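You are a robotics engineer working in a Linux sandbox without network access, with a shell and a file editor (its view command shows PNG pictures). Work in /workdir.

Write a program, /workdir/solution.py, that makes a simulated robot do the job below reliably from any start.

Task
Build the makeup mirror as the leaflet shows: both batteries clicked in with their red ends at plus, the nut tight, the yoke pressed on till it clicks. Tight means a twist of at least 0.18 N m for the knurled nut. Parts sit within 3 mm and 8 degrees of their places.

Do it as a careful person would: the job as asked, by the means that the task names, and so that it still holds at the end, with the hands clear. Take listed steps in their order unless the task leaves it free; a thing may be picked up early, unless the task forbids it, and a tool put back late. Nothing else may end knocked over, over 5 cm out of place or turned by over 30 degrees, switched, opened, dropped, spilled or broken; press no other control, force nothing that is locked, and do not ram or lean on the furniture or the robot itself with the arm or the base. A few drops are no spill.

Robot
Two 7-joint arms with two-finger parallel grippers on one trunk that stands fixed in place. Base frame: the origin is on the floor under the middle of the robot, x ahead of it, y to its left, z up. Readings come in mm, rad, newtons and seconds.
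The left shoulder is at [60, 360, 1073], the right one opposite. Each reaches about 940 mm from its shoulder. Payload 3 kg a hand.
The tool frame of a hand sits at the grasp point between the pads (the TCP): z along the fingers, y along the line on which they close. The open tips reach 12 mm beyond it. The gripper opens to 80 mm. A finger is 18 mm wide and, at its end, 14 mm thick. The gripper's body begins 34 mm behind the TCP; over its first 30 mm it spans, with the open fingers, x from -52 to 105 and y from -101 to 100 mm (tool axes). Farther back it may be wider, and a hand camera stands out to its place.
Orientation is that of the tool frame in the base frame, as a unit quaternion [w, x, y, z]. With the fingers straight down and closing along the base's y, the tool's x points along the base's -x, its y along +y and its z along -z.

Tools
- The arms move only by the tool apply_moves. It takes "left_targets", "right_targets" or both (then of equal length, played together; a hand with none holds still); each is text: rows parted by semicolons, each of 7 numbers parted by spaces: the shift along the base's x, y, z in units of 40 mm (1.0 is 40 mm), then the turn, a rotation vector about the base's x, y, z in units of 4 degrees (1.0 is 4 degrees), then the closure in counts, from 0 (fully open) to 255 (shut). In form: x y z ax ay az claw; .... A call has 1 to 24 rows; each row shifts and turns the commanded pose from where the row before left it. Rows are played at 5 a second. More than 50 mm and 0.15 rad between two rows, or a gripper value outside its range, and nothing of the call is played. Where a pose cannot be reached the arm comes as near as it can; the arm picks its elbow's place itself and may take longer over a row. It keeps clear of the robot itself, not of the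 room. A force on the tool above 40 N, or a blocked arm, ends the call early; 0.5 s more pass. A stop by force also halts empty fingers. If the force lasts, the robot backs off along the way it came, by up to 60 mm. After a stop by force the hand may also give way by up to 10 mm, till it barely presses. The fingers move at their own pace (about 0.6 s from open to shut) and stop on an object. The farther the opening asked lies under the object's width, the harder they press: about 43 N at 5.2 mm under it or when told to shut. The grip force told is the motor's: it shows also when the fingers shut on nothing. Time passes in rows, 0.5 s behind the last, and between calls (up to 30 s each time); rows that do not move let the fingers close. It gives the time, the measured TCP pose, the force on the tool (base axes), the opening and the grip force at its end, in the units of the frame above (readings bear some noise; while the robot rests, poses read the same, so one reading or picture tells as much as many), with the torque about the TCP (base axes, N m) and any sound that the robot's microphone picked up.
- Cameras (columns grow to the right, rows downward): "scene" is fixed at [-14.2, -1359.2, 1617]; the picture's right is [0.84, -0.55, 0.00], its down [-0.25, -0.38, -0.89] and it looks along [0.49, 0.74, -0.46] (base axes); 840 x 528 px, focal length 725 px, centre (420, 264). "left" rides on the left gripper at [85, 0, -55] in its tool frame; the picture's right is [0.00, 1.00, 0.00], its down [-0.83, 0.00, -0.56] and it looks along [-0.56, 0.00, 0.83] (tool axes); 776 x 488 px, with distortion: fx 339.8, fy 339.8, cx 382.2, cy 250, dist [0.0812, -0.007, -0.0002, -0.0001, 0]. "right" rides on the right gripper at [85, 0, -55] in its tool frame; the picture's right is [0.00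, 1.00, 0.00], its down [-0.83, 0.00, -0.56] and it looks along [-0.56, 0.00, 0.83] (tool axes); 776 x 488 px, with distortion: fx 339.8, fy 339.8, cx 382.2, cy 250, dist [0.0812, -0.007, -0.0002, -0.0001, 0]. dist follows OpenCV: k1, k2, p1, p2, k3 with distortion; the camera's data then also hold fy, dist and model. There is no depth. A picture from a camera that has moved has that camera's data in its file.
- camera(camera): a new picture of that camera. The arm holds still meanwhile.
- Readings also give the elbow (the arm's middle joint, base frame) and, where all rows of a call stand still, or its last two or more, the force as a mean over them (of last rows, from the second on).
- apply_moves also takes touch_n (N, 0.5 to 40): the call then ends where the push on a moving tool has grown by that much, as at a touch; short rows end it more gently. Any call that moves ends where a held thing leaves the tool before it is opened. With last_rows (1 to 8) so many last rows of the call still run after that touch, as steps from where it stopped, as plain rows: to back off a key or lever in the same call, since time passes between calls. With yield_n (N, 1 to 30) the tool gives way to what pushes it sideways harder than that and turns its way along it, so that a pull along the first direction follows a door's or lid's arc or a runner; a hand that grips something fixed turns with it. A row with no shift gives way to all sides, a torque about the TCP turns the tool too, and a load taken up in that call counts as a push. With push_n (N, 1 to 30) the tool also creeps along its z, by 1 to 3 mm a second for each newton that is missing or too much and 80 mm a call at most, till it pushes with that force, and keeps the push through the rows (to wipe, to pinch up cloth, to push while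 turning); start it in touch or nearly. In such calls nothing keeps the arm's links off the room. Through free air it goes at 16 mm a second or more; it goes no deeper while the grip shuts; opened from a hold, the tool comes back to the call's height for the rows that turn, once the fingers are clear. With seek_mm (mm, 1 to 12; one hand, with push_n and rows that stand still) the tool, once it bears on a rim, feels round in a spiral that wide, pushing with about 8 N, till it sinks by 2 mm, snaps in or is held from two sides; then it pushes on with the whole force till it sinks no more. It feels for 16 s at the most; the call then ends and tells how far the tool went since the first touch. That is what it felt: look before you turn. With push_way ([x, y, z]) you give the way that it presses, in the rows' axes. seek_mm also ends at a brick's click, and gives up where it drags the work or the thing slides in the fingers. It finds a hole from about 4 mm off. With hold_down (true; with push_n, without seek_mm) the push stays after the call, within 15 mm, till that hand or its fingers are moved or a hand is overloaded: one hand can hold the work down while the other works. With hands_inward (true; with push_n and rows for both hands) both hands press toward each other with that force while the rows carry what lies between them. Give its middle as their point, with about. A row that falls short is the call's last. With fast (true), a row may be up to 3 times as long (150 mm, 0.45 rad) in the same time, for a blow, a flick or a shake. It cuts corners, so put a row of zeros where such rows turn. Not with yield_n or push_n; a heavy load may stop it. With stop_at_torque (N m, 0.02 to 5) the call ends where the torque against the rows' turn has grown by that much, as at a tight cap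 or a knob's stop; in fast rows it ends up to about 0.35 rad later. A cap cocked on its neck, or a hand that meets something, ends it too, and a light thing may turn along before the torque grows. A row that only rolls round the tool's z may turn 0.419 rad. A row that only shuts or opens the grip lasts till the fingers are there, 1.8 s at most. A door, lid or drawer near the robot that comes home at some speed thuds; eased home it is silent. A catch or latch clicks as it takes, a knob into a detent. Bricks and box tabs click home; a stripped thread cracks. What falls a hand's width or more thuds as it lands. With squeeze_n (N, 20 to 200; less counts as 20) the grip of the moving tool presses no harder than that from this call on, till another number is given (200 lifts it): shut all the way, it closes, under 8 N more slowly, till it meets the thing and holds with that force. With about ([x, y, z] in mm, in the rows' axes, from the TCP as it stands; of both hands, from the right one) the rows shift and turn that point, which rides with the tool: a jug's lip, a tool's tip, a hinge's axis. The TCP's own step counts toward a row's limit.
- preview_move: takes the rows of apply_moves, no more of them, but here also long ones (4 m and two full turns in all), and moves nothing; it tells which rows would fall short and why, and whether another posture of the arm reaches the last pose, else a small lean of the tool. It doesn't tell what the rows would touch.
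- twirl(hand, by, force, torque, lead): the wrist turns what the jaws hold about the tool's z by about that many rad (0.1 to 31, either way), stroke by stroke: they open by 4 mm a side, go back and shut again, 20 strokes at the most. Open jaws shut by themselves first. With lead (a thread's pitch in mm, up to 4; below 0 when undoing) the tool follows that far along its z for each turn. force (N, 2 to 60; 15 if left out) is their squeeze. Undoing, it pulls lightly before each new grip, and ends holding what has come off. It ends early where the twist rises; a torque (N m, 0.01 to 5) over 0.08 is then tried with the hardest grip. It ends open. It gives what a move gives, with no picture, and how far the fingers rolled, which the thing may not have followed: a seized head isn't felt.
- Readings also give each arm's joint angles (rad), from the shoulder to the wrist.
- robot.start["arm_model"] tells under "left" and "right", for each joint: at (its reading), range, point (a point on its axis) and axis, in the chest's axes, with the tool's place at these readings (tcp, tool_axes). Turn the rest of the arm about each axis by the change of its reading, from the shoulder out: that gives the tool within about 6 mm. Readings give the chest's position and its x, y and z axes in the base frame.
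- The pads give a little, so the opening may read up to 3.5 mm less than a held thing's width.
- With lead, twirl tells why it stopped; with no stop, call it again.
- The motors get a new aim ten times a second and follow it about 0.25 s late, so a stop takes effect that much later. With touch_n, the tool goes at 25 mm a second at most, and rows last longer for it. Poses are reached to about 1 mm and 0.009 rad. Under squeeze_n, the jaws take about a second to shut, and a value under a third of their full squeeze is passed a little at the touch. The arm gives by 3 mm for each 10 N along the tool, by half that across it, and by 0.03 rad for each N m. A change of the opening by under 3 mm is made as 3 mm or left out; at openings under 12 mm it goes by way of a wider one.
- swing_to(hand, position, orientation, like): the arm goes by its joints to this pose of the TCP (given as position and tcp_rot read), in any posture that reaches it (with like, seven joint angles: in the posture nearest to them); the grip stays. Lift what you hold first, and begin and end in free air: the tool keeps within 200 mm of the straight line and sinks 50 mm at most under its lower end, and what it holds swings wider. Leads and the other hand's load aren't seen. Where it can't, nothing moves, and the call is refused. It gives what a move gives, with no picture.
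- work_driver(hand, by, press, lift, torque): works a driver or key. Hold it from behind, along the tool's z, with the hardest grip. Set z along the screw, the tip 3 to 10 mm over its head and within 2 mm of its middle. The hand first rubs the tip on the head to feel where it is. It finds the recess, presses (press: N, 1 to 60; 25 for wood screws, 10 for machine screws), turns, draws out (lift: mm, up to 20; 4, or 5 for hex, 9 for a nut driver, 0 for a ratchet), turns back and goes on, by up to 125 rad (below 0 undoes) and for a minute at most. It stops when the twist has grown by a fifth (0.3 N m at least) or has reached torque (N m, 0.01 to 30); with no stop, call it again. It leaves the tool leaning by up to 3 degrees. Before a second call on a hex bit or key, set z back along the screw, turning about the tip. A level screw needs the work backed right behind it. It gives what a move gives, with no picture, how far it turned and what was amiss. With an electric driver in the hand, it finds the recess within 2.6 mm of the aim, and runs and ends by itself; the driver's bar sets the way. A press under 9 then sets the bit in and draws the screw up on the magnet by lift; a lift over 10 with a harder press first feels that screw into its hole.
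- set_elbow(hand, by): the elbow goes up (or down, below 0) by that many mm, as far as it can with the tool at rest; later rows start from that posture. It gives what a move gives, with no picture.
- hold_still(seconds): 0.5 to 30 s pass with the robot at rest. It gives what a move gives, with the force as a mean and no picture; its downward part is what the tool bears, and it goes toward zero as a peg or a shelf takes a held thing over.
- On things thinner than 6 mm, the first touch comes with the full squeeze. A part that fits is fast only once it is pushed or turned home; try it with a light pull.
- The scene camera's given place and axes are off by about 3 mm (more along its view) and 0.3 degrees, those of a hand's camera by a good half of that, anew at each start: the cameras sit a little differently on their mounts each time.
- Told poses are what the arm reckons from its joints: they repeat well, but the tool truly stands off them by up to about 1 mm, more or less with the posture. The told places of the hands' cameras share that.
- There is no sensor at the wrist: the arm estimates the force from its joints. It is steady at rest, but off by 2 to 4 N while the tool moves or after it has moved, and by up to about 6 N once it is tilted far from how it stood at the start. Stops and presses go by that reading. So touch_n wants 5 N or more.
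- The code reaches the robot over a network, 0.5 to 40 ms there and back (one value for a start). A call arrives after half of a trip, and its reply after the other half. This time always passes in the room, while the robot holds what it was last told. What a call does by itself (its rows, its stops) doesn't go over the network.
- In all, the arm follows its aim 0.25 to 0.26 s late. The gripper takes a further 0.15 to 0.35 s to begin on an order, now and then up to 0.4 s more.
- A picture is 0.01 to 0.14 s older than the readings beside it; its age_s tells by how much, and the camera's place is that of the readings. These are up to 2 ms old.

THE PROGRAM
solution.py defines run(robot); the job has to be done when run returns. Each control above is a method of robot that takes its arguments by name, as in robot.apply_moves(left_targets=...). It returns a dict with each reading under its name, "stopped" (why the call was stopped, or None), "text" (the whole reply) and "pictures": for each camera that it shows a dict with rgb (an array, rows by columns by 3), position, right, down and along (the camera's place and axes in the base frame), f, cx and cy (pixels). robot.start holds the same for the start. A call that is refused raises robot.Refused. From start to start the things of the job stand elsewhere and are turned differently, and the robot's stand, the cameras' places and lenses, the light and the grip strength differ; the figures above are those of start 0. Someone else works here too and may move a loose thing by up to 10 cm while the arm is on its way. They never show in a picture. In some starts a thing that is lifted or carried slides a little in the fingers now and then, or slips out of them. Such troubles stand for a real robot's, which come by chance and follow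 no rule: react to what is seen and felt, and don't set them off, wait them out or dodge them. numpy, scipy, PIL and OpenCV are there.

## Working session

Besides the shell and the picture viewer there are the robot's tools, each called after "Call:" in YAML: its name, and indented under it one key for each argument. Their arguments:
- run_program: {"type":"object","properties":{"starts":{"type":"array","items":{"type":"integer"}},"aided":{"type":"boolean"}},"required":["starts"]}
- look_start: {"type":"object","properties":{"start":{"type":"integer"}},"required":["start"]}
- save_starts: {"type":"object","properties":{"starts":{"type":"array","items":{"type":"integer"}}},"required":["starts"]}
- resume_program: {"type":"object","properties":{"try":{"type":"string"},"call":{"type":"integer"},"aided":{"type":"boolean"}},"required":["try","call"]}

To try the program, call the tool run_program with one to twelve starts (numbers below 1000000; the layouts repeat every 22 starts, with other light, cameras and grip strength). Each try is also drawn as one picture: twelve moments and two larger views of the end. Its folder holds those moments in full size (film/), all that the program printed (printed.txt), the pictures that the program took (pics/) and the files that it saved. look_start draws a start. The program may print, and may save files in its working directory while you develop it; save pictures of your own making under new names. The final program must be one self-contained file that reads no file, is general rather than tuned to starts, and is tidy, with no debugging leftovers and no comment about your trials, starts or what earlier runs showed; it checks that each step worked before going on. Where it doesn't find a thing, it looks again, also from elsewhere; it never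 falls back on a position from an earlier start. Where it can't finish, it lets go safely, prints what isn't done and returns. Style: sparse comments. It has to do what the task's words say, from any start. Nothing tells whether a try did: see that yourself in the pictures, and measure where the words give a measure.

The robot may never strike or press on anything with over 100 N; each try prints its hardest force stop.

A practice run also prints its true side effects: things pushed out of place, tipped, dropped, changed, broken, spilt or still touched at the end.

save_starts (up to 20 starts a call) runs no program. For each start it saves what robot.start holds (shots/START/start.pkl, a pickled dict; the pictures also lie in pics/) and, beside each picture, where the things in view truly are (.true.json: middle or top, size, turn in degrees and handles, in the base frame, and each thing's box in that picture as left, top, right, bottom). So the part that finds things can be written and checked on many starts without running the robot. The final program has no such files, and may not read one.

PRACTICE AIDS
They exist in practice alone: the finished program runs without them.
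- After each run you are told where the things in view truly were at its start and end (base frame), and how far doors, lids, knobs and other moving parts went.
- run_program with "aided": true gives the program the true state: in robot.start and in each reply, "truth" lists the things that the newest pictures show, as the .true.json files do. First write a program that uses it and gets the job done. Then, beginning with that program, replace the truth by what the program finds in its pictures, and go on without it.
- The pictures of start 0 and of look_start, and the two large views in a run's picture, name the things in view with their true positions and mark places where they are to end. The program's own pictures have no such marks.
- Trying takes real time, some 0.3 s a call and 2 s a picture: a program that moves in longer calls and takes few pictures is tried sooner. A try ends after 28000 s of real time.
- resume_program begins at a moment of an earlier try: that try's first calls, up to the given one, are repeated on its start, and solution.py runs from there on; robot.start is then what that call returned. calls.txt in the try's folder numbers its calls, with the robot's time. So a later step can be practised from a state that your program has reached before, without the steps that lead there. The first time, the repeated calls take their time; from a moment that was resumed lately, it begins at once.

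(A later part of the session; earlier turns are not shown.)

```bash
cd /workdir; sed -n 300,420p dev/src/d_job.py
```

```text
        self.lost.add(key)
        self.arm.jaws(min(OPEN, self.grip.width + extra))
        return key

    def set_in(self, pose, slack=6):
        """Lowers the held part till it touches, feels for the way on if it is too high, and makes sure that it went all the way."""
        arm, floor = self.arm, (pose @ self.hold)[2, 3]
        for seeks_left in (2, 1, 0):
            arm.lower(arm.pose[2, 3] - pose[2, 3] + 8, 8, 3)
            log('left to go %.1f' % (arm.pose[2, 3] - pose[2, 3]))  #D
            if arm.pose[2, 3] - pose[2, 3] < 2.5 and arm.width > self.grip.width - 3:
                return
            self.look()
            if (arm.pose @ self.hold)[2, 3] < floor + slack:
                return
            if seeks_left:
                arm.seek()
        raise Trouble(f"the {kind(self.held)} did not go on")

    def choose(self, targets, grace=2):
        """The easiest of the targets at which the held part can be let go, or None."""
        options = self.placings(self.arm, self.hold, self.grip.width, targets, self.obstacles(), grace)
        return next((target for _, target in options[:5] if self.arm.reaches(target @ inv(self.hold))), None)

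    def put_down(self, place, ways):
        arm, name, target = self.arm, kind(self.held), self.choose(ways)
        if target is None:
            raise Trouble(f"the {name} cannot be put down as it is held")
        self.travel(shifted(target @ inv(self.hold), 20 * Z))
        self.look()
        pose = target @ inv(self.hold)
        if name == "head" and self.grip.fits:
            self.set_in(pose)
        else:
            arm.go(shifted(pose, 16 * Z), within=1)
            arm.lower(arm.pose[2, 3] - pose[2, 3] + 2, 10 if name == "base" else 7, 3)
        key = self.release(18)
        arm.rise(45)
        arm.jaws(OPEN)
        self.loose[key] = place
        self.measure(key, arm.look(), 15)
        self.lost.discard(key)

    def put_aside(self):
        """Lays the held part on the table, or the head back on its rest."""
        self.look()
        options = itertools.islice(self.places(self.held, self.arm.pose[:3, 3]), 400)
        if self.held == "head" and self.grip.fits:
            rest = self.loose["head rest"]
            options = itertools.chain([(rest, [rest @ spin for spin in HALF_TURN])], options)
        for place, ways in options:
            if self.choose(ways, 0) is not None:
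                return self.put_down(place, ways)
        raise Trouble(f"there is no place for the {kind(self.held)}")

    def plan_fetch(self, key, T, targets):
        return self.plan_move(self.right, key, T, self.grips_on(self.right, key, T, fitting=True), targets)

    def bring_closer(self, key, targets):
        """Has either hand lay a part where and how the right one can take it well; failing that, on an open spot."""
        here = self.loose[key]
        for direct, arm in itertools.product((True, False), (self.right, self.left)):
            grips = self.grips_on(arm, key, here)
            if grips:
                self.use(arm)
                options = self.places(key, here[:3, 3]) if direct else self.places(key, (620, -300, 0), 60)
                for place, ways in itertools.islice(options, 240):
                    grip = self.plan_move(arm, key, here, grips, ways).grip
                    if grip and (self.plan_fetch(key, place, targets).cost < 25 if direct else gap(place, here)[0] > 60):
                        self.pick(key, grip)
                        return self.put_down(place, ways)
        self.lost.add(key)
        raise Trouble(f"the {kind(key)} cannot be gripped where it is")

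    def plan_slide(self, goal):
        """The cost and the grip on a post of the head's rest that is easiest for sliding it to the goal."""
        points, own = self.obstacles("head", "head rest"), np.r_[SKINS["head rest"], SKINS["head"]]
        return min(((sum(self.effort(self.right, T @ grip, 27, points, apply(T, own), 1.5) for T in (self.loose["head rest"], goal)), grip)
                    for grip in POST_GRIPS), key=lambda plan: plan[0])

    def slide_rest(self, goal):
        """Slides the head's rest over the table, with the head if that is on it."""
        self.use(self.right)
        arm, loaded = self.right, "head" in self.loose
        cost, grip = self.plan_slide(goal)
        if cost == math.inf:
            raise Trouble("the head's rest is out of reach")
        self.lost.update(["head"] * loaded)
        back = stand(0, 0, -45)
        arm.opening = OPEN
        self.travel(self.loose["head rest"] @ grip @ back)
        self.measure("head rest", arm.look(), 15)
        self.lost.add("head rest")
        pose = frame((*self.loose["head rest"][:2, 3], LAID_OUT["head"].pose[2, 3]), turn(Z, heading(self.loose["head rest"][:, 0])))
        try:
            arm.opening = 27
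            arm.go(pose @ grip @ stand(0, 0, -20), step=10, within=1.2)
            arm.go(pose @ grip, step=5, within=1.2, touch_n=10)
            if abs(arm.jaws(0) - 17) > 3:
                raise Trouble("the grip on the head's rest failed")
            arm.go(shifted(frame((*goal[:2, 3], pose[2, 3]), turn(Z, heading(goal[:, 0]))) @ grip, 0.5 * Z), step=8)
            self.loose["head rest"] = arm.pose @ inv(grip)
        finally:
            arm.jaws(27)
            arm.move(arm.pose @ back, 10)
        arm.jaws(OPEN)
        self.measure("head rest", arm.look(), 20)
        self.note("head" if loaded else "head rest", self.loose["head rest"])

    def pull_rest(self, targets):
        """Slides the head's rest toward the robot, no farther than the hand needs to take the head."""
        rest = self.loose["head rest"]
        if self.rest_home is None:
            self.rest_home = rest
        nearby = cKDTree(self.obstacles("head", "head rest")[:, :2])
        inward = unit((self.right.shoulder - rest[:3, 3]) * (1, 1, 0))
        for distance, aside in itertools.product(range(30, 221, 15), (0, -25, 25, -50, 50)):
            goal = shifted(rest, distance * turn(Z, aside) @ inward)
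            swept = np.concatenate([apply(shifted(rest, k * (goal - rest)[:3, 3]), SKINS["head rest"]) for k in (0.3, 0.65, 1)])
            if nearby.query(swept[:, :2])[0].min() > 12 and self.plan_slide(goal)[0] < math.inf:
                self.loose["head rest"] = goal
```

```bash
cd /workdir; cat dev/src/b_arm.py; cat dev/src/x1.py dev/src/z_debug.py; cat dev/mk dev/sm dev/lg dev/mc.py
```

```text
# ---------------------------------------------------------------- arms

DOWN = np.diag([-1.0, 1.0, -1.0])
OPEN = 80.0
Posture = collections.namedtuple("Posture", "wrist forearm pin bend roll")


class Trouble(Exception):
    """A step did not go as planned."""


def hand(yaw, lean=0.0, roll=0.0):
    """Fingers down with the camera toward yaw + 180; lean raises the camera's side."""
    return turn(Z, yaw) @ turn(X, roll) @ turn(Y, lean) @ DOWN


def shifted(T, by):
    return frame(T[:3, 3] + by, T[:3, :3])


def spins(axis, angles):
    return [frame(rotation=turn(axis, angle)) for angle in angles]


def tilt_and_yaw(T):
    axis = np.cross(-Z, T[:3, 2])
    tilt = unit(axis) * math.atan2(norm(axis), -T[2, 2])
    return tilt, heading(-Rot.from_rotvec(-tilt).apply(T[:3, 0]))


def gap(A, B):
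    return norm(A[:3, 3] - B[:3, 3]), norm(six_of(inv(A) @ B)[3:])


class Arm:
    def __init__(self, robot, side):
        self.robot, self.side, self.reading, self.opening = robot, side, robot.start, OPEN
        chest = frame(robot.start["chest position"], np.transpose(robot.start["chest axes"]))
        self.shoulder = apply(chest, robot.start["arm_model"][side]["point"][0])
        model = robot.start["arm_model"][side]
        self.roll_range = np.sort(np.degrees(model["range"][6]) * np.dot(model["axis"][6], model["tool_axes"][2]))
        self.told_mount = inv(self.pose) @ camera_pose(robot.start["pictures"][side])
        self.mount, self.calibrated, self.wood, self.clicked = self.told_mount, False, None, False

    def read(self, name):
        return np.array(self.reading[f"{self.side}_{name}"], float)

    @property
    def pose(self):
        return frame(self.read("position"), Rot.from_quat(np.roll(self.read("tcp_rot"), -1)).as_matrix())

    @property
    def width(self):
        return float(self.read("grip_width"))

    def posture(self, T):
        """Estimates the wrist's centre, the directions of the forearm and the wrist's pin, and its bend and roll."""
        flange, z = apply(T, (0, 0, -207)), T[:3, 2]
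        wrist = flange - 88 * unit(flange - self.shoulder)
        for _ in range(3):
            span = wrist - self.shoulder
            length = np.clip(norm(span), 100, 719)
            corner = math.degrees(math.acos((length ** 2 + 393 ** 2 - 327 ** 2) / (2 * length * 393)))
            across_arm = unit(np.cross(Z, span))
            forearm = turn(across_arm, corner + 12) @ unit(span)
            pin = np.cross(forearm, z)
            sign = 1 if pin @ across_arm > -0.3 * norm(pin) else -1
            pin = sign * unit(pin)
            wrist = flange - 88 * np.cross(z, pin)
        bend = sign * math.degrees(math.acos(np.clip(forearm @ z, -1, 1)))
        roll = math.degrees(math.atan2(np.cross(pin, T[:3, 1]) @ z, pin @ T[:3, 1]))
        middle = self.roll_range.mean()
        return Posture(wrist, forearm, pin, bend, middle + wrap(roll - middle))

    def slack(self, T):
        """How far a pose lies inside the arm's reach; below 0 it is out of reach."""
        wrist, _, _, bend, roll = self.posture(T)
        return min(714 - norm(wrist - self.shoulder), bend + 10,
                   3 * (roll - self.roll_range[0] - 5), 3 * (self.roll_range[1] - roll - 5))

    def route(self, start, goal, step=40.0, other_way=False):
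        """Poses from start to goal, turning the way round that keeps the wrist in its range."""
        (tilt0, yaw0), (tilt1, yaw1) = tilt_and_yaw(start), tilt_and_yaw(goal)
        radial0, radial1 = (heading(T[:3, 3] - self.shoulder) for T in (start, goal))
        wanted = radial1 - radial0 - (self.posture(goal).roll - self.posture(start).roll)
        swing = wrap(yaw1 - yaw0)
        if abs(swing) > 20:
            swing += 360 * round((wanted - swing) / 360)
        swing -= other_way * math.copysign(360, swing)
        shift = goal[:3, 3] - start[:3, 3]
        tilting = np.degrees(tilt1 - tilt0)
        angle = max(norm(tilting + swing * Rot.from_rotvec(tilt).apply(Z)) for tilt in (tilt0, tilt1))
        count = math.ceil(max(norm(shift) / step, max(angle, math.hypot(swing, norm(tilting))) / 8, 1))
        speeds = np.r_[0.3, 0.7, np.ones(count - 2), 0.7, 0.3] if count > 1 else np.ones(1)
        return [frame(start[:3, 3] + k * shift, Rot.from_rotvec(tilt0 + k * (tilt1 - tilt0)).as_matrix()
                      @ hand(yaw0 + k * swing)) for k in np.cumsum(speeds) / speeds.sum()]

    def rows(self, start, poses):
        claw = round(255 * (1 - self.opening / OPEN))
        for a, b in zip([start] + poses, poses):
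            spin = Rot.from_matrix(b[:3, :3] @ a[:3, :3].T).as_rotvec(degrees=True)
            yield " ".join(f"{v:.4f}" for v in np.r_[(b[:3, 3] - a[:3, 3]) / 40, spin / 4]) + f" {claw}"

    def misses(self, poses):
        """Asks the robot where along the poses the arm would fall short; counts from the end, which is 0."""
        poses = poses[::-math.ceil(len(poses) / 24)][::-1]
        try:
            text = self.robot.preview_move(**{f"{self.side}_targets": ";".join(self.rows(self.pose, poses))})["text"]
        except self.robot.Refused:
            return [0]
        listed = re.search(r"fall short: rows? ([\d, ]+)", text)
        if listed: log('preview', text[:200])  #D
        return [len(poses) - int(row) for row in re.findall(r"\d+", listed[1])] if listed else []

    def reaches(self, *goals):
        """Whether the arm would get to each of the goals in turn."""
        legs = [self.route(a, b) for a, b in zip([self.pose, *goals], goals)]
        return all(0 not in self.misses(poses) for poses in itertools.accumulate(legs))

    def play(self, poses, **options):
        """Moves through the poses; gives why the robot stopped early, or None."""
        rows = list(self.rows(self.pose, poses))
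        for i in range(0, len(rows), 24):
            self.reading = self.robot.apply_moves(**{f"{self.side}_targets": ";".join(rows[i:i + 24])}, **options)
            self.clicked |= bool(re.search(r"^heard.*(snap|click)", self.reading["text"], re.M))
            if self.reading["stopped"]:
                break
        log_move(self, poses[-1], len(rows), options)  #D
        return self.reading["stopped"]

    def move(self, goal, step=40.0, **options):
        return self.play(self.route(self.pose, goal, step), **options)

    def go(self, goal, step=40.0, within=None, **options):
        """A move through free air."""
        for _ in range(3):
            stopped = self.move(goal, step, **options)
            if stopped:
                raise Trouble(stopped)
            distance, angle = gap(self.pose, goal)
            if distance < (within or 3) and angle < (within or 2):
                return
        if distance > 4 or angle > 3:
            raise Trouble("a pose was out of reach")

    def lower(self, depth, force=8, step=4.0):
        """Goes straight down till it touches something; tells whether it did."""
        return bool(self.move(shifted(self.pose, -depth * Z), step, touch_n=force))

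    def rise(self, height, step=20.0):
        stopped = self.move(shifted(self.pose, height * Z), step)
        if stopped:
            raise Trouble(stopped)

    def spin(self, degrees, step=20.0, **options):
        """Turns the downward hand about its own axis, anticlockwise from above."""
        count = math.ceil(abs(degrees) / step + 1e-6)
        speeds = np.r_[0.4, np.ones(count), 0.4]
        return self.play([self.pose @ spin for spin in spins(-Z, degrees * np.cumsum(speeds) / speeds.sum())], **options)

    def seek(self):
        """Feels round for the hole under a part that bears on a rim."""
        self.play([self.pose] * 3, push_n=10, seek_mm=6, push_way=[0, 0, -1])

    def press(self):
        """Presses straight down, harder each time, till something has clicked; tells whether it has."""
        for force, step in ((24, 1.2), (32, 1.2), (39, 1.2), (39, 2.5), (39, 4)):
            if not self.clicked:
                self.lower(22, force, step)
        return self.clicked

    def jaws(self, opening):
        self.opening = opening
        self.play([self.pose] * 2)
        return self.width

    def view_of(self, picture):
        tool = camera_pose(picture) @ inv(self.told_mount)
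        return View(picture, tool @ self.mount, tool, [(fingers(self.width), tool)], self.wood)

    def look(self):
        view = self.view_of(self.robot.camera(camera=self.side)["pictures"][self.side])
        note_view(view, self)  #D
        return view

    def calibrate(self, picture):
        """Corrects the camera's mount by where the open fingers show in a picture."""
        camera = camera_pose(picture)
        tool = camera @ inv(self.told_mount)
        seen, share = fit(PADS, tool, [View(picture, camera, tool)], np.array([1.5, 1.5, 2.5, 0.15, 0.15, 0.15]), camera, 30)
        log('calib', self.side, f2(six_of(inv(tool) @ seen)), '%.2f' % share)  #D
        if share > 0.65:
            self.mount, self.calibrated = inv(seen) @ camera, True

def run(robot):
    robot=Counting(robot); job=Job(robot); t=_time.time()
    rng=np.random.default_rng(int(abs(robot.start['right_position'][0])*10)+1)
    for n in STRESS: DROPS[n]=[rng.uniform(.15,.95)]
    try: work(job, job.steps())
    except Exception: log(traceback.format_exc()); print(traceback.format_exc()[-400:])
    log('real time %.0f'%(_time.time()-t)); dump()
STRESS=()


import pickle, traceback, time as _time
def extra(r): return [l[:120] for l in r['text'].split('\n') if not l.startswith(('left','right','chest','time','head pan','stops so'))]
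def f1(v): return '('+' '.join('%.1f'%x for x in np.ravel(v))+')'
def f2(v): return '('+' '.join('%.2f'%x for x in np.ravel(v))+')'
CALLS=[0]; JOINTS=[]; FITS=[]; VIEWS=[]; STATES={}
def log(*a):
    with open('log.txt','a') as f: print('[%d]'%CALLS[0],*a,file=f)
def log_move(arm,goal,n,options):
    e=arm.pose[:3,3]-goal[:3,3]
    log('  mv',arm.side[0],'t%.0f'%arm.reading['time_s'],n,f1(arm.pose[:3,3]),'y%.0f'%tilt_and_yaw(arm.pose)[1],'e',f1(e),'%.1f'%gap(arm.pose,goal)[1],'F',f1(arm.read('ft_force')),'Tz %.2f'%arm.read('wrist_torque')[2],'w%.1f'%arm.width,' '.join('%s=%s'%kv for kv in options.items()),extra(arm.reading) or '')
TN=dict(leaflet='mirror leaflet',base='mirror base',head='mirror head',yoke='yoke',cover='battery cover',battery='battery',nut='knurled nut',column='column')
MID=dict(base=54.5,cover=19.5,column=12.5,nut=6,yoke=45.5,head=0,battery=0,leaflet=0)
def note_pose(tag,key,T,robot):
    if 'rest' in key: return log(tag,key,f1(T[:3,3]),'%.1f'%heading(T[:,0]),[(t['centre'],t['yaw'],t['tilt']) for t in robot.truth if t['name']=='mirror rest'])
    n=key.split()[0]; c=apply(T,MID[n]*Z); t=[t for t in robot.truth if t['name']==TN[n]]; s=''
    if t and n!='leaflet':
        t=min(t,key=lambda t:norm(c-t['centre'])); s='err '+f1(c-t['centre'])+('' if n in ROUND else ' yaw %.1f'%((heading(T[:,0])-t['yaw']+90)%180-90))
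    log(tag,key,f1(T[:3,3]),'%.1f'%heading(T[:,0]),s)
def note_view(view,arm):
    view.call=CALLS[0]; VIEWS.append(dict(call=CALLS[0],side=arm.side,pose=view.pose,tool=view.tool,width=arm.width,at=view.picture['position'],truth=arm.robot.truth))
    log('look',arm.side[0],'|'.join('%s %s y%d t%d'%(t['name'].split()[-1],f1(t['centre']).replace('.0',''),t['yaw'],t['tilt']) for t in arm.robot.truth if 'rest' not in t['name'] and 'leaf' not in t['name'] and norm(np.array(t['centre'])-view.tool[:3,3])<170))
def note_fit(name,view,T0,T,share,solids=None):
    FITS.append(dict(name=name,call=getattr(view,'call',0),T0=T0,T=T,share=share))
def dump():
    pickle.dump(dict(joints=JOINTS,fits=FITS,views=VIEWS,states=STATES),open('dbg.pkl','wb'))
def save_state(job,tag):
    STATES[tag]=pickle.loads(pickle.dumps(dict(call=CALLS[0],job={k:v for k,v in job.__dict__.items() if k not in('robot','left','right','views','arm')},active=job.arm.side,views=[(v.picture,v.pose,v.tool) for v in job.views] if tag.startswith('looking') else None,arms={a.side:dict(wood=a.wood,calibrated=a.calibrated,told_mount=a.told_mount,mount=a.mount,opening=a.opening,shoulder=a.shoulder,roll_range=a.roll_range) for a in(job.left,job.right)})))
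    log('=====',tag)
def note_nut(job):
    y={t['name']:t['yaw'] for t in job.robot.truth}
    if 'knurled nut' in y and 'mirror base' in y: log('nut rel %.0f'%((y['mirror base']-y['knurled nut'])%360),'base',y['mirror base'])
DROPS={}
def drop_test(job,poses):
    n=job.held and kind(job.held)
    if DROPS.get(n) and len(poses)>6:
        k=max(1,round(DROPS[n].pop(0)*len(poses))); arm=job.arm; arm.play(poses[:k]); arm.jaws(min(80,arm.width+12)); arm.jaws(0); log('DROPPED',n,f1(arm.pose[:3,3])); raise Trouble('dropped on purpose')
    return poses
class Counting:
    def __init__(s,r): s._r=r; s.start=r.start; s.Refused=r.Refused; s.truth=r.start.get('truth',[])
    def __getattr__(s,n):
        f=getattr(s._r,n)
        def g(**k):
            CALLS[0]+=1; r=f(**k)
            if 'right_joint angles' in r: JOINTS.append({k:v for k,v in r.items() if k.split('_',1)[-1] in ('position','tcp_rot','joint angles','elbow')}|dict(call=CALLS[0]))
            if r.get('truth'): s.truth=r['truth']
            return r
        return g
def resumed(robot,run,tag,root=None):
    st=pickle.load(open('/workdir/runs/%s/dbg.pkl'%run,'rb'))['states'][tag]
    job=Job.__new__(Job); job.robot=robot; job.__dict__.update(st['job']); CALLS[0]=st['call']
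    for side in('left','right'):
        a=Arm.__new__(Arm); a.robot=robot; a.side=side; a.clicked=False; a.__dict__.update(st['arms'][side]); setattr(job,side,a)
    job.arm=getattr(job,st['active']); job.views=[View(*v) for v in pickle.load(open('/workdir/runs/%s/dbg.pkl'%(root or run),'rb'))['states']['looking over the table']['views']]
    r=robot.hold_still(seconds=0.5); job.left.reading=job.right.reading=r
    return job
#!/bin/bash
cd /workdir; python3 dev/build.py a_vision a2_parts b_arm c_plan d_job ${1:-x1}
#!/bin/bash
# sm RUN : per-start summary
for d in /workdir/runs/$1*; do echo "== $(basename $d)"; grep -E "${2:-TROUBLE|Traceback|Error|poor|real time|click|left to go|seat |wall|base goes|confirm|turn 0}" $d/log.txt | grep -v " mv " | sed -E 's/ \([0-9. -]+\) [-0-9.]+ err/ err/' | cut -c1-110 | tr '\n' ';' | sed 's/;\[/; [/g'; echo; done
#!/bin/bash
# lg RUN [from-pattern] : compact log
d=$(ls -d /workdir/runs/$1*|head -1)
sed -n "/${2:-.}/,\$p" $d/log.txt | sed -E "s/ \(right hand\)| \(left hand\)//; s/the force on the tool changed by as much as was asked.*/touch/; s/(look .).*(\|[^|]*)$/\1 ..\2/; s/push_way=\[0, 0, -1\]//" | cut -c1-${3:-170}
# offline Monte Carlo of the regrasp planner: mc.py name count [seed]
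exec(open('/workdir/dev/dv.py').read())
import time,collections
RUNS=['028_start%d'%s for s in (9,11,12,13,14,15,17,18,19,20)]+['026_start%d'%s for s in (0,5,6,7)]
BEFORE={'battery':'readying the base','cover':'the second battery','column':'the cover','nut':'the column','yoke':'reading the blade','head':'the yoke'}
off.Fake.preview_move=lambda s,**k:{'text':'every row is in reach'}
class Done(Exception): pass
def seats_of(name):
    if name=='battery': return [stand(0,y,38)@s for y in (-SLOT,SLOT) for s in ROLLED]
    h=PARTS[name].seat+10*(name=='nut')
    return [stand(0,0,h)@s for s in (ANY_YAW if name in ROUND else HALF_TURN)]
_c={}
def job(run,name):
    j=off.job_of(m,run,BEFORE[name]); j.failed_grips=[]; j.grip=None
    if run not in _c:
        _c.clear(); _c[run]=[View(*v) for v in pickle.load(open('/workdir/runs/%s/dbg.pkl'%run,'rb'))['states']['looking over the table']['views']]
    j.views=_c[run]; j.arm=j.right; j.use=lambda a:None
    return j
def trial(run,name,rng,lay):
    j=job(run,name); key='battery 1' if name=='battery' else name
    a,b=j.loose[key][:3,3],j.base[:3,3]; tree=cKDTree(j.obstacles(key)[:,:2])
    while True:
        spot=(a+rng.uniform(0,1.1)*(b-a)+rng.normal(size=3)*45)*(1,1,0); T=laid_at(name,frame(rotation=turn(Z,rng.uniform(0,360)))@lay,spot)
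        if spot[0]>540 and tree.query(apply(T,SKINS[name])[:,:2])[0].min()>2.5: break
    if name=='battery' and rng.random()<.5:   # rolls till it meets something
        d=T[:3,1]*rng.choice([-1,1])
        for _ in range(120):
            if tree.query(apply(shifted(T,d),SKINS[name])[:,:2])[0].min()<1.5 or T[0,3]<540: break
            T=shifted(T,d)
    j.loose[key]=T; steps=[]
    def pick(k,g): steps.append('w%.0f'%g.width); j.last=g
    def put_down(place,ways): j.loose[key]=place; steps.append('put')
    j.pick,j.put_down=pick,put_down; j.pull_rest=lambda t:None; t=time.time()
    try: j.fetch([key],seats_of(name)); r=' '.join(steps)
    except m.Trouble as e: r='FAIL '+' '.join(steps)
    return r,time.time()-t,T
if __name__=='__main__':
    name=sys.argv[1]; rng=np.random.default_rng(int(sys.argv[3]) if len(sys.argv)>3 else 0)
    lays=[l for l,_ in PARTS[name].lays]
    lays={'head':lays[2:],'yoke':lays[1:]}.get(name,lays)
    C=collections.defaultdict(list)
    for run in RUNS:
        for i,lay in enumerate(lays):
            for _ in range(int(sys.argv[2])):
                r,t,T=trial(run,name,rng,lay); C[i,r].append(t)
                if 'FAIL' in r: print(run,name,i,r,T[:3,3].round(),round(heading(T[:,0])),'%.0fs'%t,flush=True)
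    for k in sorted(C): print(name,k,len(C[k]),'t mean %.1f max %.1f'%(np.mean(C[k]),np.max(C[k])))
```

```bash
cd /workdir; dev/mk x1; (for n in column cover yoke head; do python3 dev/mc.py $n 2 5; done > /tmp/mc1.txt 2>&1 &) ; cat dev/src/a_vision.py
```

```text
1795 lines
import collections
import functools
import itertools
import math
import re
from dataclasses import dataclass

import cv2
import numpy as np
from scipy.spatial import cKDTree
from scipy.spatial.transform import Rotation as Rot

X, Y, Z = np.eye(3)
SIDES = (-1, 1)
TABLE = 740.0
inv = np.linalg.inv
norm = np.linalg.norm


# ---------------------------------------------------------------- geometry

def turn(axis, degrees):
    return Rot.from_rotvec(np.radians(degrees) * np.asarray(axis, float)).as_matrix()


def frame(position=(0, 0, 0), rotation=np.eye(3)):
    T = np.eye(4)
    T[:3, :3], T[:3, 3] = rotation, position
    return T


def nudge(six):
    return frame(six[:3], Rot.from_rotvec(six[3:], degrees=True).as_matrix())


def six_of(T):
    return np.r_[T[:3, 3], Rot.from_matrix(T[:3, :3]).as_rotvec(degrees=True)]


def apply(T, points):
    return np.asarray(points, float) @ T[:3, :3].T + T[:3, 3]


def unit(v):
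    return v / np.maximum(norm(v, axis=-1, keepdims=True), 1e-9)


def wrap(degrees):
    return (degrees + 180) % 360 - 180


def heading(v):
    return math.degrees(math.atan2(v[1], v[0]))


def line(a, b, spacing):
    a, b = np.asarray(a, float), np.asarray(b, float)
    n = max(2, round(norm(b - a) / spacing))
    share = (np.arange(n) + 1) / (n + 1)
    return a + share[:, None] * (b - a), np.tile(unit(b - a), (n, 1))


def ring(radius, height, count=12):
    angle = np.arange(count) * 2 * np.pi / count
    return np.c_[radius * np.cos(angle), radius * np.sin(angle), np.full(count, height)]


def mirrored(*points):
    return [(s * x, t * y, z) for x, y, z in points for s in SIDES for t in (SIDES if y else (1,))]


def grid_of(xs, ys, zs):
    return np.stack(np.meshgrid(xs, ys, zs), -1).reshape(-1, 3).astype(float)


class Stroke:
    solid = False

    def __init__(self, a, b):
        self.a, self.b = a, b

    def edges(self, eye, spacing):
        yield line(self.a, self.b, spacing)

    def raised(self, height):
        return Stroke(self.a + height * Z, self.b + height * Z)


class Cylinder:
    """Its shown edges are among the end circles (a, b) and the sides (s)."""

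    def __init__(self, a, b, radius, shown="abs", solid=True):
        self.a, self.b = np.array(a, float), np.array(b, float)
        self.radius, self.shown, self.solid = radius, shown, solid
        self.length = norm(self.b - self.a)
        self.axis = (self.b - self.a) / self.length

    def edges(self, eye, spacing):
        away = eye - self.a
        away = away - (away @ self.axis) * self.axis
        e1 = unit(away)
        e2 = np.cross(self.axis, e1)
        count = int(np.clip(2 * np.pi * self.radius / spacing, 12, 120))
        angle = np.linspace(0, 2 * np.pi, count, endpoint=False)[:, None]
        cos, sin = np.cos(angle), np.sin(angle)
        for key, end in (("a", self.a), ("b", self.b)):
            if key in self.shown:
                yield end + self.radius * (cos * e1 + sin * e2), cos * e2 - sin * e1
        if "s" in self.shown and self.radius < 0.8 * norm(away):
            near = self.radius / norm(away)
            for side in SIDES:
                offset = self.radius * (near * e1 + side * math.sqrt(1 - near ** 2) * e2)
                yield line(self.a + offset, self.b + offset, spacing)

    def raised(self, height):
        return Cylinder(self.a + height * Z, self.b + height * Z, self.radius, self.shown, self.solid)

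    def skin(self, spacing):
        e1 = unit(np.cross(self.axis, (0.6, 0.7, 0.3)))
        spokes = np.concatenate([ring(r, 0, max(6, round(2 * np.pi * r / spacing)))
                                 for r in np.arange(self.radius, 0, -2 * spacing)])
        spokes = spokes[:, :2] @ [e1, np.cross(self.axis, e1)]
        return np.concatenate([spokes + middle for middle in np.linspace(self.a, self.b, 2 + int(self.length / spacing))])

    def span(self, origin, rays, shrink):
        origin = origin - self.a
        height, climb = origin @ self.axis, rays @ self.axis + 1e-9
        o, d = origin - height * self.axis, rays - climb[:, None] * self.axis
        dd, od = (d * d).sum(1) + 1e-9, d @ o
        half = np.sqrt(np.maximum(od ** 2 - dd * (o @ o - (self.radius - shrink) ** 2), 0))
        ends = np.sort([(shrink - height) / climb, (self.length - shrink - height) / climb], axis=0)
        return np.maximum((-od - half) / dd, ends[0]), np.minimum((-od + half) / dd, ends[1])


class Box:
    """Its shown edges are those along the named axes."""

    def __init__(self, xs, ys, zs, shown="xyz", solid=True):
        self.limits, self.shown, self.solid = np.sort(np.array([xs, ys, zs], float)), shown, solid

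    def edges(self, eye, spacing):
        for axis, key in enumerate("xyz"):
            i, j = (axis + 1) % 3, (axis + 2) % 3
            for u in self.limits[i] if key in self.shown else ():
                for v in self.limits[j]:
                    ends = np.zeros((2, 3))
                    ends[:, axis], ends[:, i], ends[:, j] = self.limits[axis], u, v
                    yield line(*ends, spacing)

    def raised(self, height):
        return Box(*(self.limits + height * Z[:, None]), self.shown, self.solid)

    def skin(self, spacing):
        return grid_of(*[np.linspace(low, high, 2 + int((high - low) / spacing)) for low, high in self.limits])

    def span(self, origin, rays, shrink):
        t = np.sort([(self.limits[:, 0] + shrink - origin) / (rays + 1e-9),
                     (self.limits[:, 1] - shrink - origin) / (rays + 1e-9)], axis=0)
        return t[0].max(1), t[1].min(1)


def post(radius, low, high, shown="abs"):
    return Cylinder((0, 0, low), (0, 0, high), radius, shown)


def circle(radius, height):
    return Cylinder((0, 0, height - 1), (0, 0, height), radius, "b", solid=False)


def hidden(solids, T, eye, points, shrink):
    origin = apply(inv(T), eye)
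    rays = apply(inv(T), points) - origin
    blocked = np.zeros(len(points), bool)
    for solid in solids:
        if solid.solid:
            enter, leave = solid.span(origin, rays, shrink)
            blocked |= (leave > np.maximum(enter, 0)) & (enter < 1)
    return blocked


def outline(solids, eye, spacing):
    points, tangents = map(np.concatenate, zip(*[edge for solid in solids for edge in solid.edges(eye, spacing)]))
    seen = ~hidden(solids, np.eye(4), eye, points, 0.25)
    return points[seen], tangents[seen]


def fingers(width):
    steps = ((9.5, 0, 15, -9, 12), (10, 8, 20, -19, -9), (11, 9, 27, -45, -19))
    return [Box((-half, half), (side * (width / 2 + inner), side * (width / 2 + outer)), (low, high), "")
            for side in SIDES for half, inner, outer, low, high in steps]


# ---------------------------------------------------------------- pictures

def camera_pose(picture):
    axes = np.column_stack([picture[key] for key in ("right", "down", "along")])
    return frame(picture["position"], Rot.from_matrix(axes).as_matrix())


class View:
    """A hand camera's picture. pose is the camera's, tool the hand's; cover lists what blocks the view."""

    def __init__(self, picture, pose, tool, cover=(), wood=None):
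        self.picture, self.pose, self.tool, self.cover, self.wood = picture, pose, tool, list(cover), wood
        self.eye = pose[:3, 3]
        r, g, b = cv2.split(cv2.GaussianBlur(picture["rgb"].astype(np.float32), (0, 0), 0.7))
        self.tones = cv2.merge([(r + g + b) / 3, r - g, g - b])

    def colours(self):
        return colour_maps(self.picture["rgb"], wood_colour(self) if self.wood is None else self.wood)

    def project(self, points):
        picture = self.picture
        local = apply(inv(self.pose), points)
        x, y = np.moveaxis(np.clip(local[..., :2] / np.maximum(local[..., 2:], 1), -2, 2), -1, 0)
        k1, k2, p1, p2, k3 = picture["dist"]
        r = x * x + y * y
        gain = 1 + r * (k1 + r * (k2 + r * k3))
        return np.stack([picture["f"] * (x * gain + 2 * p1 * x * y + p2 * (r + 2 * x * x)) + picture["cx"],
                         picture["fy"] * (y * gain + 2 * p2 * x * y + p1 * (r + 2 * y * y)) + picture["cy"]], -1)

    def sees(self, points, margin=4):
        pixels = self.project(points)
        seen = ((pixels > margin) & (pixels < np.array(self.tones.shape[1::-1]) - margin)).all(1)
        for solids, T in self.cover:
            seen &= ~hidden(solids, T, self.eye, points, -1)
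        return seen

    def sample(self, colour, points):
        """The mean of a colour map over those of the points that are in sight."""
        seen = self.sees(points)
        if not seen.any():
            return 0.0
        return float(cv2.remap(self.colours[colour], np.float32(self.project(points[seen]))[None], None, cv2.INTER_LINEAR).mean())

    def lookup(self, grid):
        """Pixels for a grid of points, and weights that favour near, unblocked sight."""
        coarse = grid[::3, ::3].reshape(-1, 3)
        weight = self.sees(coarse) * (400 / norm(coarse - self.eye, axis=1)) ** 3
        weight = weight.reshape(grid[::3, ::3].shape[:2]).repeat(3, 0).repeat(3, 1)[:grid.shape[0], :grid.shape[1]]
        return np.float32(self.project(grid)), np.float32(weight)

    def profiles(self, pixels, normals, offsets):
        """Edge strength across each pixel, at the given offsets along its normal."""
        along = normals[:, ::-1] * (1, -1)
        ends = np.r_[offsets[0] - 1, offsets[0] - 0.5, offsets, offsets[-1] + 0.5, offsets[-1] + 1]
        spots = pixels[:, None] + ends[:, None] * normals[:, None]
        rows = [cv2.remap(self.tones, np.float32(spots + k * along[:, None]), None, cv2.INTER_CUBIC,
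                          borderMode=cv2.BORDER_REPLICATE) for k in (-1.3, 0, 1.3)]
        mean = sum(rows) / 3
        across = norm(mean[:, 3:-1] - mean[:, 1:-3], axis=2)
        askew = norm(rows[2] - rows[0], axis=2)[:, 2:-2] / 2.6
        return across, np.maximum(across - askew, 0)


def edge_terms(solids, T, pivot, view, reach):
    """Edge strengths across a model's visible outline, and how a nudge of the pivot moves that outline."""
    eye = apply(inv(T), view.eye)
    points, tangents = outline(solids, eye, norm(eye) / 90)
    points, tangents = apply(T, points), tangents @ T[:3, :3].T
    pixels = view.project(points)
    ahead = view.project(points + 0.1 * tangents) - pixels
    keep = view.sees(points) & (norm(ahead, axis=1) * norm(points - view.eye, axis=1) > 6)
    if not keep.any():
        return None
    points, pixels, normals = points[keep], pixels[keep], unit(ahead[keep])[:, ::-1] * (1, -1)
    moves = [view.project(apply(pivot @ nudge(step) @ inv(pivot), points)) - pixels for step in 0.1 * np.eye(6)]
    slopes = np.stack([(move * normals).sum(1) * 10 for move in moves], 1)
    trust = np.minimum(1, norm(points - view.eye, axis=1) / 100) ** 3
    return (slopes, trust, *view.profiles(pixels, normals, np.arange(-reach, reach + 0.1, 0.5)))


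def nearest_edges(across, clean, reach):
    offsets = np.arange(-reach, reach + 0.1, 0.5)[1:-1]
    before, middle, after = across[:, :-2], across[:, 1:-1], across[:, 2:]
    peaks = (middle >= before) & (middle > after)
    strength = clean[:, 1:-1] ** 2 / (clean[:, 1:-1] ** 2 + 4.0 ** 2) * peaks
    pick = np.arange(len(across)), (strength * np.exp(-(offsets / reach) ** 2)).argmax(1)
    bend = np.minimum(before[pick] - 2 * middle[pick] + after[pick], -1e-6)
    return offsets[pick[1]] + np.clip(0.25 * (before[pick] - after[pick]) / bend, -0.5, 0.5), strength[pick]


def best_nudge(slopes, clean, reach, spread):
    """A seeded random search for the nudge that puts most of the outline on edges."""
    rows, dice = np.arange(len(slopes)), np.random.default_rng(0)
    size = np.minimum(spread, 0.4 * reach / np.maximum(np.sqrt((slopes ** 2).mean(0)), 1e-3))
    leaders = np.zeros((1, 6))
    for scale in (1, 0.4, 0.2, 0.1):
        merit = clean / (clean + 8)
        merit = cv2.GaussianBlur(merit, (0, 0), 1 + 0.2 * reach * scale, sigmaY=0.1)
        merit[:, [0, -1]] = 0
        trials = np.resize(leaders, (1200, 6))
        trials[len(leaders):] += scale * size * dice.normal(size=(1200 - len(leaders), 6))
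        columns = np.clip(np.rint(2 * (trials @ slopes.T + reach)), 0, merit.shape[1] - 1).astype(int)
        scores = merit[rows, columns].mean(1) - 0.002 * ((trials / spread) ** 2).sum(1)
        leaders = trials[np.argsort(-scores)[:12]]
    return leaders[0]


def fit(solids, T, views, spread, pivot=None, search=8):
    """Lays a model's edges on those in the pictures. spread is the doubt (mm, degrees) in the pivot's axes.

    Gives the pose and the share of the visible outline that lies on edges."""
    pivot = T if pivot is None else pivot
    spread = np.maximum(spread, 1e-3)
    grip, total, share = inv(pivot) @ T, np.zeros(6), 0.0
    for stage, reach in enumerate((search, 3, 2.5, 2, 2)):
        moved = pivot @ nudge(total)
        terms = [edge_terms(solids, moved @ grip, moved, view, reach) for view in views]
        terms = [term for term in terms if term is not None]
        if sum(len(term[0]) for term in terms) < 12:
            return T, 0.0
        slopes, trust, across, clean = map(np.concatenate, zip(*terms))
        if stage == 0:
            total = best_nudge(slopes, clean, reach, spread) if search > 3 else total
            continue
        gaps, strength = nearest_edges(across, clean, reach)
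        step = np.zeros(6)
        for soft in (0.7 * reach, 0.4 * reach, 0.3 * reach):
            weights = trust * strength / (1 + ((gaps - slopes @ step) / soft) ** 2) ** 2
            step = np.linalg.solve(slopes.T * weights @ slopes + np.diag(spread ** -2.0),
                                   slopes.T @ (weights * gaps) - total / spread ** 2)
        total = total + step
        share = np.mean(strength * np.exp(-(gaps - slopes @ step) ** 2 / 2))
    return pivot @ nudge(total) @ grip, share


PADS = [Stroke((x0, side * y0, z0), (x1, side * y1, z1)) for side in SIDES for x0, y0, z0, x1, y1, z1 in (
    (9, 49.3, 9, 9, 49.35, -5), (9, 41, 10.4, 9, 48, 10.4), (9, 47.9, -5, -9, 48.3, -4.6),
    (-9, 48, -4.4, -9, 40.5, -4.2), (-9, 40.2, -4, -9, 40.15, 1.5), (9, 54.25, 9, 9, 54.25, -5))]


def yoke_arc(degrees):
    a = math.radians(degrees)
    return np.array([67.7 * math.sin(a), 0, -66 * math.cos(a)]) * (1 - 0.022 * math.sin(2 * a) ** 2) + 79.5 * Z


def across(radius, half, shown="abs", solid=True):
    return Cylinder((0, -half, 0), (0, half, 0), radius, shown, solid)


SLOT = 27.0
ROD = [post(5.4, 16, 76, "s"), post(5.9, 76, 92, "s"), post(5, 92, 94, "")]
BLADE = [Box((-4.35, 4.35), (-2.35, 2.35), (94, 108))]
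HOLDERS = [solid for y in (-SLOT, SLOT) for s in SIDES for solid in (
    Box((26 * s, 29.5 * s), (y - 9, y + 9), (16, 30.7), "y"),
    Box((17 * s, 23 * s), (y + 7.5, y + 10.4), (16, 27.2), "x"),
    Box((17 * s, 23 * s), (y - 7.5, y - 10.4), (16, 27.2), "x"),
    Stroke((34, y + 0.8 * s, 16), (43.5, y + 0.8 * s, 16)),
    Stroke((38.7 + 0.8 * s, y - 4.8, 16), (38.7 + 0.8 * s, y + 4.8, 16)))]
BASE = [post(64.8, 0, 15.7, "b"), circle(57.7, 16)] + HOLDERS + ROD + BLADE
BATTERY = [Cylinder((-24.5, 0, 0), (11.5, 0, 0), 7), Cylinder((11.5, 0, 0), (24, 0, 0), 7, "bs")]
COVER = [post(64.8, 0, 24, "ab"), post(13.7, 24, 38.8, "bs"), circle(6.2, 38.8)]
COLUMN = [post(10.92, 0.6, 24.3)] + [circle(r, 12.45 + s * h) for s in SIDES for r, h in ((6.11, 11.65), (7.23, 12.5), (10.45, 12.5))]
NUT = [post(15.55, 0, 11.9, "ab"), circle(6.2, 11.9), circle(7.5, 0)]
YOKE = [post(10.45, 0.3, 20.7)] + [solid for s in SIDES for solid in (
    Box((60.2 * s, 76 * s), (-8.45, 8.45), (72.5, 91.3), "xz"), Stroke((76 * s, -8, 91.3), (76 * s, 8, 91.3)),
    *[Cylinder(yoke_arc(s * a), yoke_arc(s * (a + 10)), 4.06, "s") for a in range(5, 80, 10)])]
HEAD = [across(57.8, 5), across(53.75, 8.2, "ab"), across(43.6, 8.2, "ab", solid=False)] + [
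    Box((56 * s, 71.6 * s), (-3.8, 3.8), (-7.3, 7.3)) for s in SIDES]


def ramp(values, low, high):
    return np.clip((values - low) / (high - low), 0, 1)


def wood_colour(view):
    x, y = np.mgrid[520:900:8, -620:340:8]
    points = np.c_[x.ravel(), y.ravel(), np.full(x.size, TABLE)]
    u, v = view.project(points[view.sees(points)]).astype(int).T
    colours = view.picture["rgb"][v, u].astype(float)
    warmth = (colours[:, 0] + 4) / (colours[:, 2] + 4)
    return np.median(colours[warmth > 0.8 * np.percentile(warmth, 90)], 0)


def colour_maps(rgb, wood):
    """How much each pixel looks like each material, judged against the table's wood."""
    smooth = cv2.GaussianBlur(rgb.astype(np.float32), (0, 0), 0.8)
    r, g, b = cv2.split(np.log((smooth + 4) / np.float32(wood + 4)))
    hue, warmth = r - 2 * g + b, (r - b) / 2
    plain = ramp(warmth, -0.14, -0.22) * ramp(hue, 0.2, 0.1)
    maps = dict(copper=ramp(hue, 0.05, 0.12) * ramp(hue, 0.6, 0.4) * ramp(warmth, -0.25, -0.15),
                brass=ramp(hue, -0.08, -0.16), blue=ramp(g - b, -0.45, -0.65) * ramp(r - g, 0, -0.25),
                red=ramp(hue, 0.3, 0.6) * ramp(r - g, -0.1, 0.15), white=plain * ramp(g, 0.4, 0.6),
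                grey=plain * ramp(g, 0.7, 0.55), dark=ramp(g, -0.2, -0.6),
                wood=ramp(abs(hue), 0.1, 0.05) * ramp(warmth, -0.16, -0.08))
    maps.update({"no " + name: 1 - values for name, values in maps.items()})
    return maps


def detect(probes, stance, yaws, views, area, cell, count=3):
    """Slides a pattern of (colour, points) over an area; gives the best (score, pose) pairs."""
    probes = [(colour, apply(stance, points)) for colour, points in probes]
    pad = int(max(norm(points[:, :2], axis=1).max() for _, points in probes) / cell) + 2
    xs, ys = (np.arange(low - pad * cell, high + pad * cell, cell) for low, high in area)
    grid = np.stack(np.meshgrid(xs, ys, [0.0], indexing="ij"), -1)[:, :, 0]
    shape = len(xs) - 2 * pad, len(ys) - 2 * pad

    @functools.cache
    def lookups(height):
        return [view.lookup(grid + height * Z) for view in views]

    @functools.cache
    def layer(colour, height):
        total = sum(weight * cv2.remap(view.colours[colour], pixels, None, cv2.INTER_LINEAR)
                    for view, (pixels, weight) in zip(views, lookups(height)))
        return (total + 0.004) / (sum(weight for _, weight in lookups(height)) + 0.01)

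    best, best_yaw = np.zeros(shape, np.float32), np.zeros(shape)
    for yaw in yaws:
        score = np.ones(shape, np.float32)
        for colour, points in probes:
            total = np.zeros(shape, np.float32)
            for x, y, z in points @ turn(Z, yaw).T:
                i, j = pad + round(x / cell), pad + round(y / cell)
                total += layer(colour, 2 * round(z / 2))[i:i + shape[0], j:j + shape[1]]
            score *= total / len(points)
        best_yaw[score > best] = yaw
        best = np.maximum(best, score)
    found = []
    for _ in range(count):
        i, j = np.unravel_index(best.argmax(), shape)
        pose = frame((xs[i + pad], ys[j + pad], 0), turn(Z, best_yaw[i, j])) @ stance
        found.append((float(best[i, j]) ** (1 / len(probes)), pose))
        cv2.circle(best, (int(j), int(i)), int(20 / cell), 0, -1)
    return found
```

```bash
cd /workdir; cat dev/src/a2_parts.py; cat dev/dv.py
```

```text
# ---------------------------------------------------------------- finding the parts

def on_table(height, rotation=np.eye(3)):
    return frame((0, 0, TABLE + height), rotation)


def upright_ring(radius, y, angles):
    return [(radius * math.sin(a), y, radius * math.cos(a)) for a in np.radians(angles)]


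@dataclass
class Stance:
    """A way for a thing to lie: the (colour, points) that show it, its pose at the origin, and the yaws and
    heights to try."""
    colours: list
    pose: np.ndarray
    yaws: range = range(1)
    lifts: tuple = (0,)


SHEET = frame((0, 0, 0), turn(X, -30))
LEAFLET = [Box((-211, 211), (0, 2), (0, 305))]
SOLIDS = {"leaflet": LEAFLET, "base": BASE, "head": HEAD, "yoke": YOKE, "cover": COVER, "battery": BATTERY, "nut": NUT,
          "column": COLUMN, "battery rest": [Box((-45, 45), (-40, 40), (-15, -7))],
          "yoke rest": [Box((-40, 40), (-40, 40), (-12, 0)), post(4, 0, 15)],
          "head rest": [Box((-85, 85), (-40, 40), (-73, -61))] + [Box((60 * s, 77 * s), (-9, 9), (-61, 5.5)) for s in SIDES]}
BATTERY_COLOURS = [("blue", grid_of(range(-20, 8, 6), 0, 0)), ("red", grid_of((15, 19, 22), 0, 0)),
                   ("no blue", grid_of((-18, -6, 6), (-12, 12), 0))]
YOKE_COLOURS = [("copper", [yoke_arc(a) for a in range(-75, 76, 10)]), ("copper", ring(6, 18, 6)),
                ("copper", mirrored((74.5, 0, 90), (68, 7, 90), (62, 7, 90)))]
COVER_COLOURS = [("white", np.r_[ring(60, 24, 16), ring(35, 24, 8)]), ("no white", ring(80, 14, 16)),
                 ("no copper", ring(66, 20, 16)), ("white", ring(30, 24, 16))]
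NUT_COLOURS = [("brass", ring(11, 12)), ("no brass", ring(22, 10))]
COLUMN_COLOURS = [("copper", np.r_[ring(8.8, 24, 8), ring(4, 6, 4)]), ("no copper", ring(19, 20))]
LAID_OUT = {
    "leaflet": Stance([("white", grid_of(range(-200, 201, 50), 0, (8, 40))), ("white", grid_of((-204, 204), 0, (8, 40))),
                       ("wood", grid_of(range(-200, 201, 25), -9, -5)), ("no white", grid_of((-220, 220), -2, (-3, 3)))],
                      on_table(0) @ SHEET, range(-135, -44, 2)),
    "base": Stance([("copper", ring(61.5, 16, 16)), ("white", ring(53, 16, 16)), ("no white", ring(70, 16))], on_table(0)),
    "head": Stance([("copper", upright_ring(58, 0, range(-70, 71, 14))), ("white", upright_ring(49, 8, range(0, 360, 20))),
                    ("no white", upright_ring(38, 8, range(0, 360, 30))), ("no wood", mirrored((66, 0, 7)))],
                   on_table(73), range(0, 360, 5)),
    "yoke": Stance(YOKE_COLOURS + [("no copper", mirrored((18, 14, 16), (35, 14, 24), (48, 14, 34)))], on_table(12), range(0, 180, 3)),
    "cover": Stance(COVER_COLOURS, on_table(0)),
    "battery": Stance(BATTERY_COLOURS, on_table(15), range(0, 360, 10)),
    "nut": Stance(NUT_COLOURS + [("no white", ring(26, 10))], on_table(0)),
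    "column": Stance(COLUMN_COLOURS + [("dark", ring(2, 24, 4)), ("no white", ring(26, 12))], on_table(0)),
}
ON_ITS_SIDE = turn(Y, 90)
FALLEN = {
    "base": [LAID_OUT["base"]],
    "head": [Stance(LAID_OUT["head"].colours, on_table(73), range(0, 360, 5), (0, 106)),
             Stance([("copper", upright_ring(56, 5, range(0, 360, 20))), ("white", upright_ring(49, 8, range(0, 360, 20))),
                     ("no white", upright_ring(38, 8, range(0, 360, 30))), ("brass", mirrored((64, 0, 3), (68, 0, -3)))],
                    on_table(8.2, turn(X, 90)), range(0, 180, 4), (0, 12))],
    "yoke": [Stance(LAID_OUT["yoke"].colours, on_table(0), range(0, 180, 3), (0, 12, 94)),
             Stance(YOKE_COLOURS + [("no copper", mirrored((18, 0, 32), (35, 0, 42), (25, 0, 2), (48, 0, 14), (45, 0, 75)))],
                    on_table(10.4, turn(X, 91)), range(0, 360, 3), (0, 12))],
    "cover": [Stance(COVER_COLOURS, on_table(0), lifts=(0, 16))],
    "battery": [Stance(BATTERY_COLOURS, on_table(7), range(0, 360, 10), (0, 8, 16, 24))],
    "nut": [Stance(NUT_COLOURS, on_table(0), lifts=(0, 12, 40, 80, 90)),
            Stance([("brass", grid_of(0, (-11, -5, 5, 11), (3, 9))), ("no brass", grid_of(0, (-9, 0, 9), (-14, 26)))],
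                   on_table(15.5, ON_ITS_SIDE), range(0, 180, 10))],
    "column": [Stance(COLUMN_COLOURS + [("no copper", ring(2, 24, 4))], on_table(0), lifts=(0, 12, 40, 55)),
               Stance([("copper", grid_of(-6, (-6, 0, 6), (3, 12, 21))), ("no copper", grid_of(0, (-17, 17), (3, 12, 21))),
                       ("no copper", grid_of(0, (-7, 0, 7), (-12, 37)))], on_table(10.8, ON_ITS_SIDE), range(0, 180, 10), (0, 12, 40))],
    "head rest": [Stance([("no wood", mirrored((78, 33, -61), (40, 33, -61), (0, 33, -61), (30, 0, -61))),
                          ("wood", mirrored((95, 25, -73), (60, 50, -73), (0, 50, -73)))], on_table(73), range(0, 180, 3))],
}
ON_TABLE = np.array([4, 4, 0.8, 0.2, 0.2, 4])
ANYHOW = np.array([5, 5, 6, 8, 8, 8])
ROUND = ("cover", "column", "nut")
WHOLE_TABLE = (400, 1130), (-720, 480)


def upright_pivot(T):
    return frame(T[:3, 3])


def levelled(name, T):
    """The same pose, rolled so that the y axis of a lying cylinder is level."""
    if name != "battery" and (name not in ROUND or abs(T[2, 2]) > 0.999):
        return T
    axis = T[:3, 0 if name == "battery" else 2]
    side = unit(np.cross(Z, axis))
    columns = [axis, side, np.cross(axis, side)] if name == "battery" else [np.cross(side, axis), side, axis]
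    return frame(T[:3, 3], np.column_stack(columns))


def sightings(name, stances, views, area=WHOLE_TABLE):
    """The poses in which a thing seems to lie in an area, the likeliest first."""
    found = []
    for stance, lift in [(stance, lift) for stance in stances for lift in stance.lifts]:
        for score, T in detect(stance.colours, shifted(stance.pose, lift * Z), stance.yaws, views, area, 3):
            if score > 0.6:
                near = sorted(views, key=lambda view: norm(view.eye - T[:3, 3]))[:4]
                T, share = fit(SOLIDS[name], T, near, ON_TABLE, upright_pivot(T))
                found.append((score ** 2 * share, T))
    found.sort(key=lambda pair: -pair[0])
    log('sightings', name, ' '.join('%.2f %s z%.1f' % (m, f1(T[:3, 3]), T[2, 2]) for m, T in found[:5]))  #D
    poses = [T for merit, T in found if merit > 0.2]
    return [T for i, T in enumerate(poses) if all(norm((T - better)[:2, 3]) > 13 for better in poses[:i])]
# dev: load the views of a run with truth
import sys,glob,json,pickle,os; sys.path.insert(0,'/workdir/dev')
import off, numpy as np, cv2
from PIL import Image
m=off.load(); m.log=lambda *a:None
globals().update({k:v for k,v in m.__dict__.items() if not k.startswith('__')})
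np.set_printoptions(precision=2,suppress=True,linewidth=170)
def rundir(run): return sorted(glob.glob('/workdir/runs/%s'%run) or glob.glob('/workdir/runs/%s*'%run))[0]
def pic(f):
    p=json.load(open(f[:-4]+'.json')); p['rgb']=np.array(Image.open(f).convert('RGB')); return p
class Run:
    def __init__(s,run):
        s.dir=rundir(run); s.d=pickle.load(open(s.dir+'/dbg.pkl','rb'))
        s.files=[(f[:-5]+'.png',json.load(open(f))) for f in sorted(glob.glob(s.dir+'/pics/*.json')) if 'scene' not in f and 'true' not in f]
        s.calls={v['call']:v for v in s.d['views']}
    def view(s,call):
        v=s.calls[call]; c=[(f,j) for f,j in s.files if v['side'] in os.path.basename(f)]
        f=min(c,key=lambda fj:norm(np.array(fj[1]['position'])-v['at'])+1e-4*abs(int(os.path.basename(fj[0])[:3])-call))[0]
        V=View(pic(f),v['pose'],v['tool'],[(fingers(v['width']),v['tool'])]); V.truth=v['truth']; V.file=f; V.width=v['width']; V.call=call; return V
    def fits(s,name=None): return [f for f in s.d['fits'] if name is None or f['name'].startswith(name)]
def overlay(v,items,size=500,pad=1.2,rot=True,dots=True):
    Q=[]
    for solids,T in items:
        eye=apply(inv(T),v.eye); W=apply(T,outline(solids,eye,norm(eye)/90)[0]); Q.append(v.project(W[v.sees(W)]))
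    q=np.concatenate(Q)
    if len(q)==0: return np.zeros((size,size,3),np.uint8)
    mid=(q.min(0)+q.max(0))/2; k=size/(max((q.max(0)-q.min(0)).max(),30)*pad)*(-1 if rot else 1)
    M=np.array([[k,0,size/2-k*mid[0]],[0,k,size/2-k*mid[1]]])
    im=cv2.warpAffine(v.picture['rgb'],M,(size,size),flags=cv2.INTER_CUBIC)
    if dots:
      for p in q@M[:,:2].T+M[:,2]: cv2.circle(im,(int(round(p[0]*8)),int(round(p[1]*8))),8,(0,255,0),-1,cv2.LINE_AA,3)
    return im
def show(ims,cols=2,out='/tmp/a.png'):
    ims=list(ims)
    while len(ims)%cols: ims.append(np.zeros_like(ims[0]))
    Image.fromarray(np.vstack([np.hstack(ims[i:i+cols]) for i in range(0,len(ims),cols)])).save(out)
```

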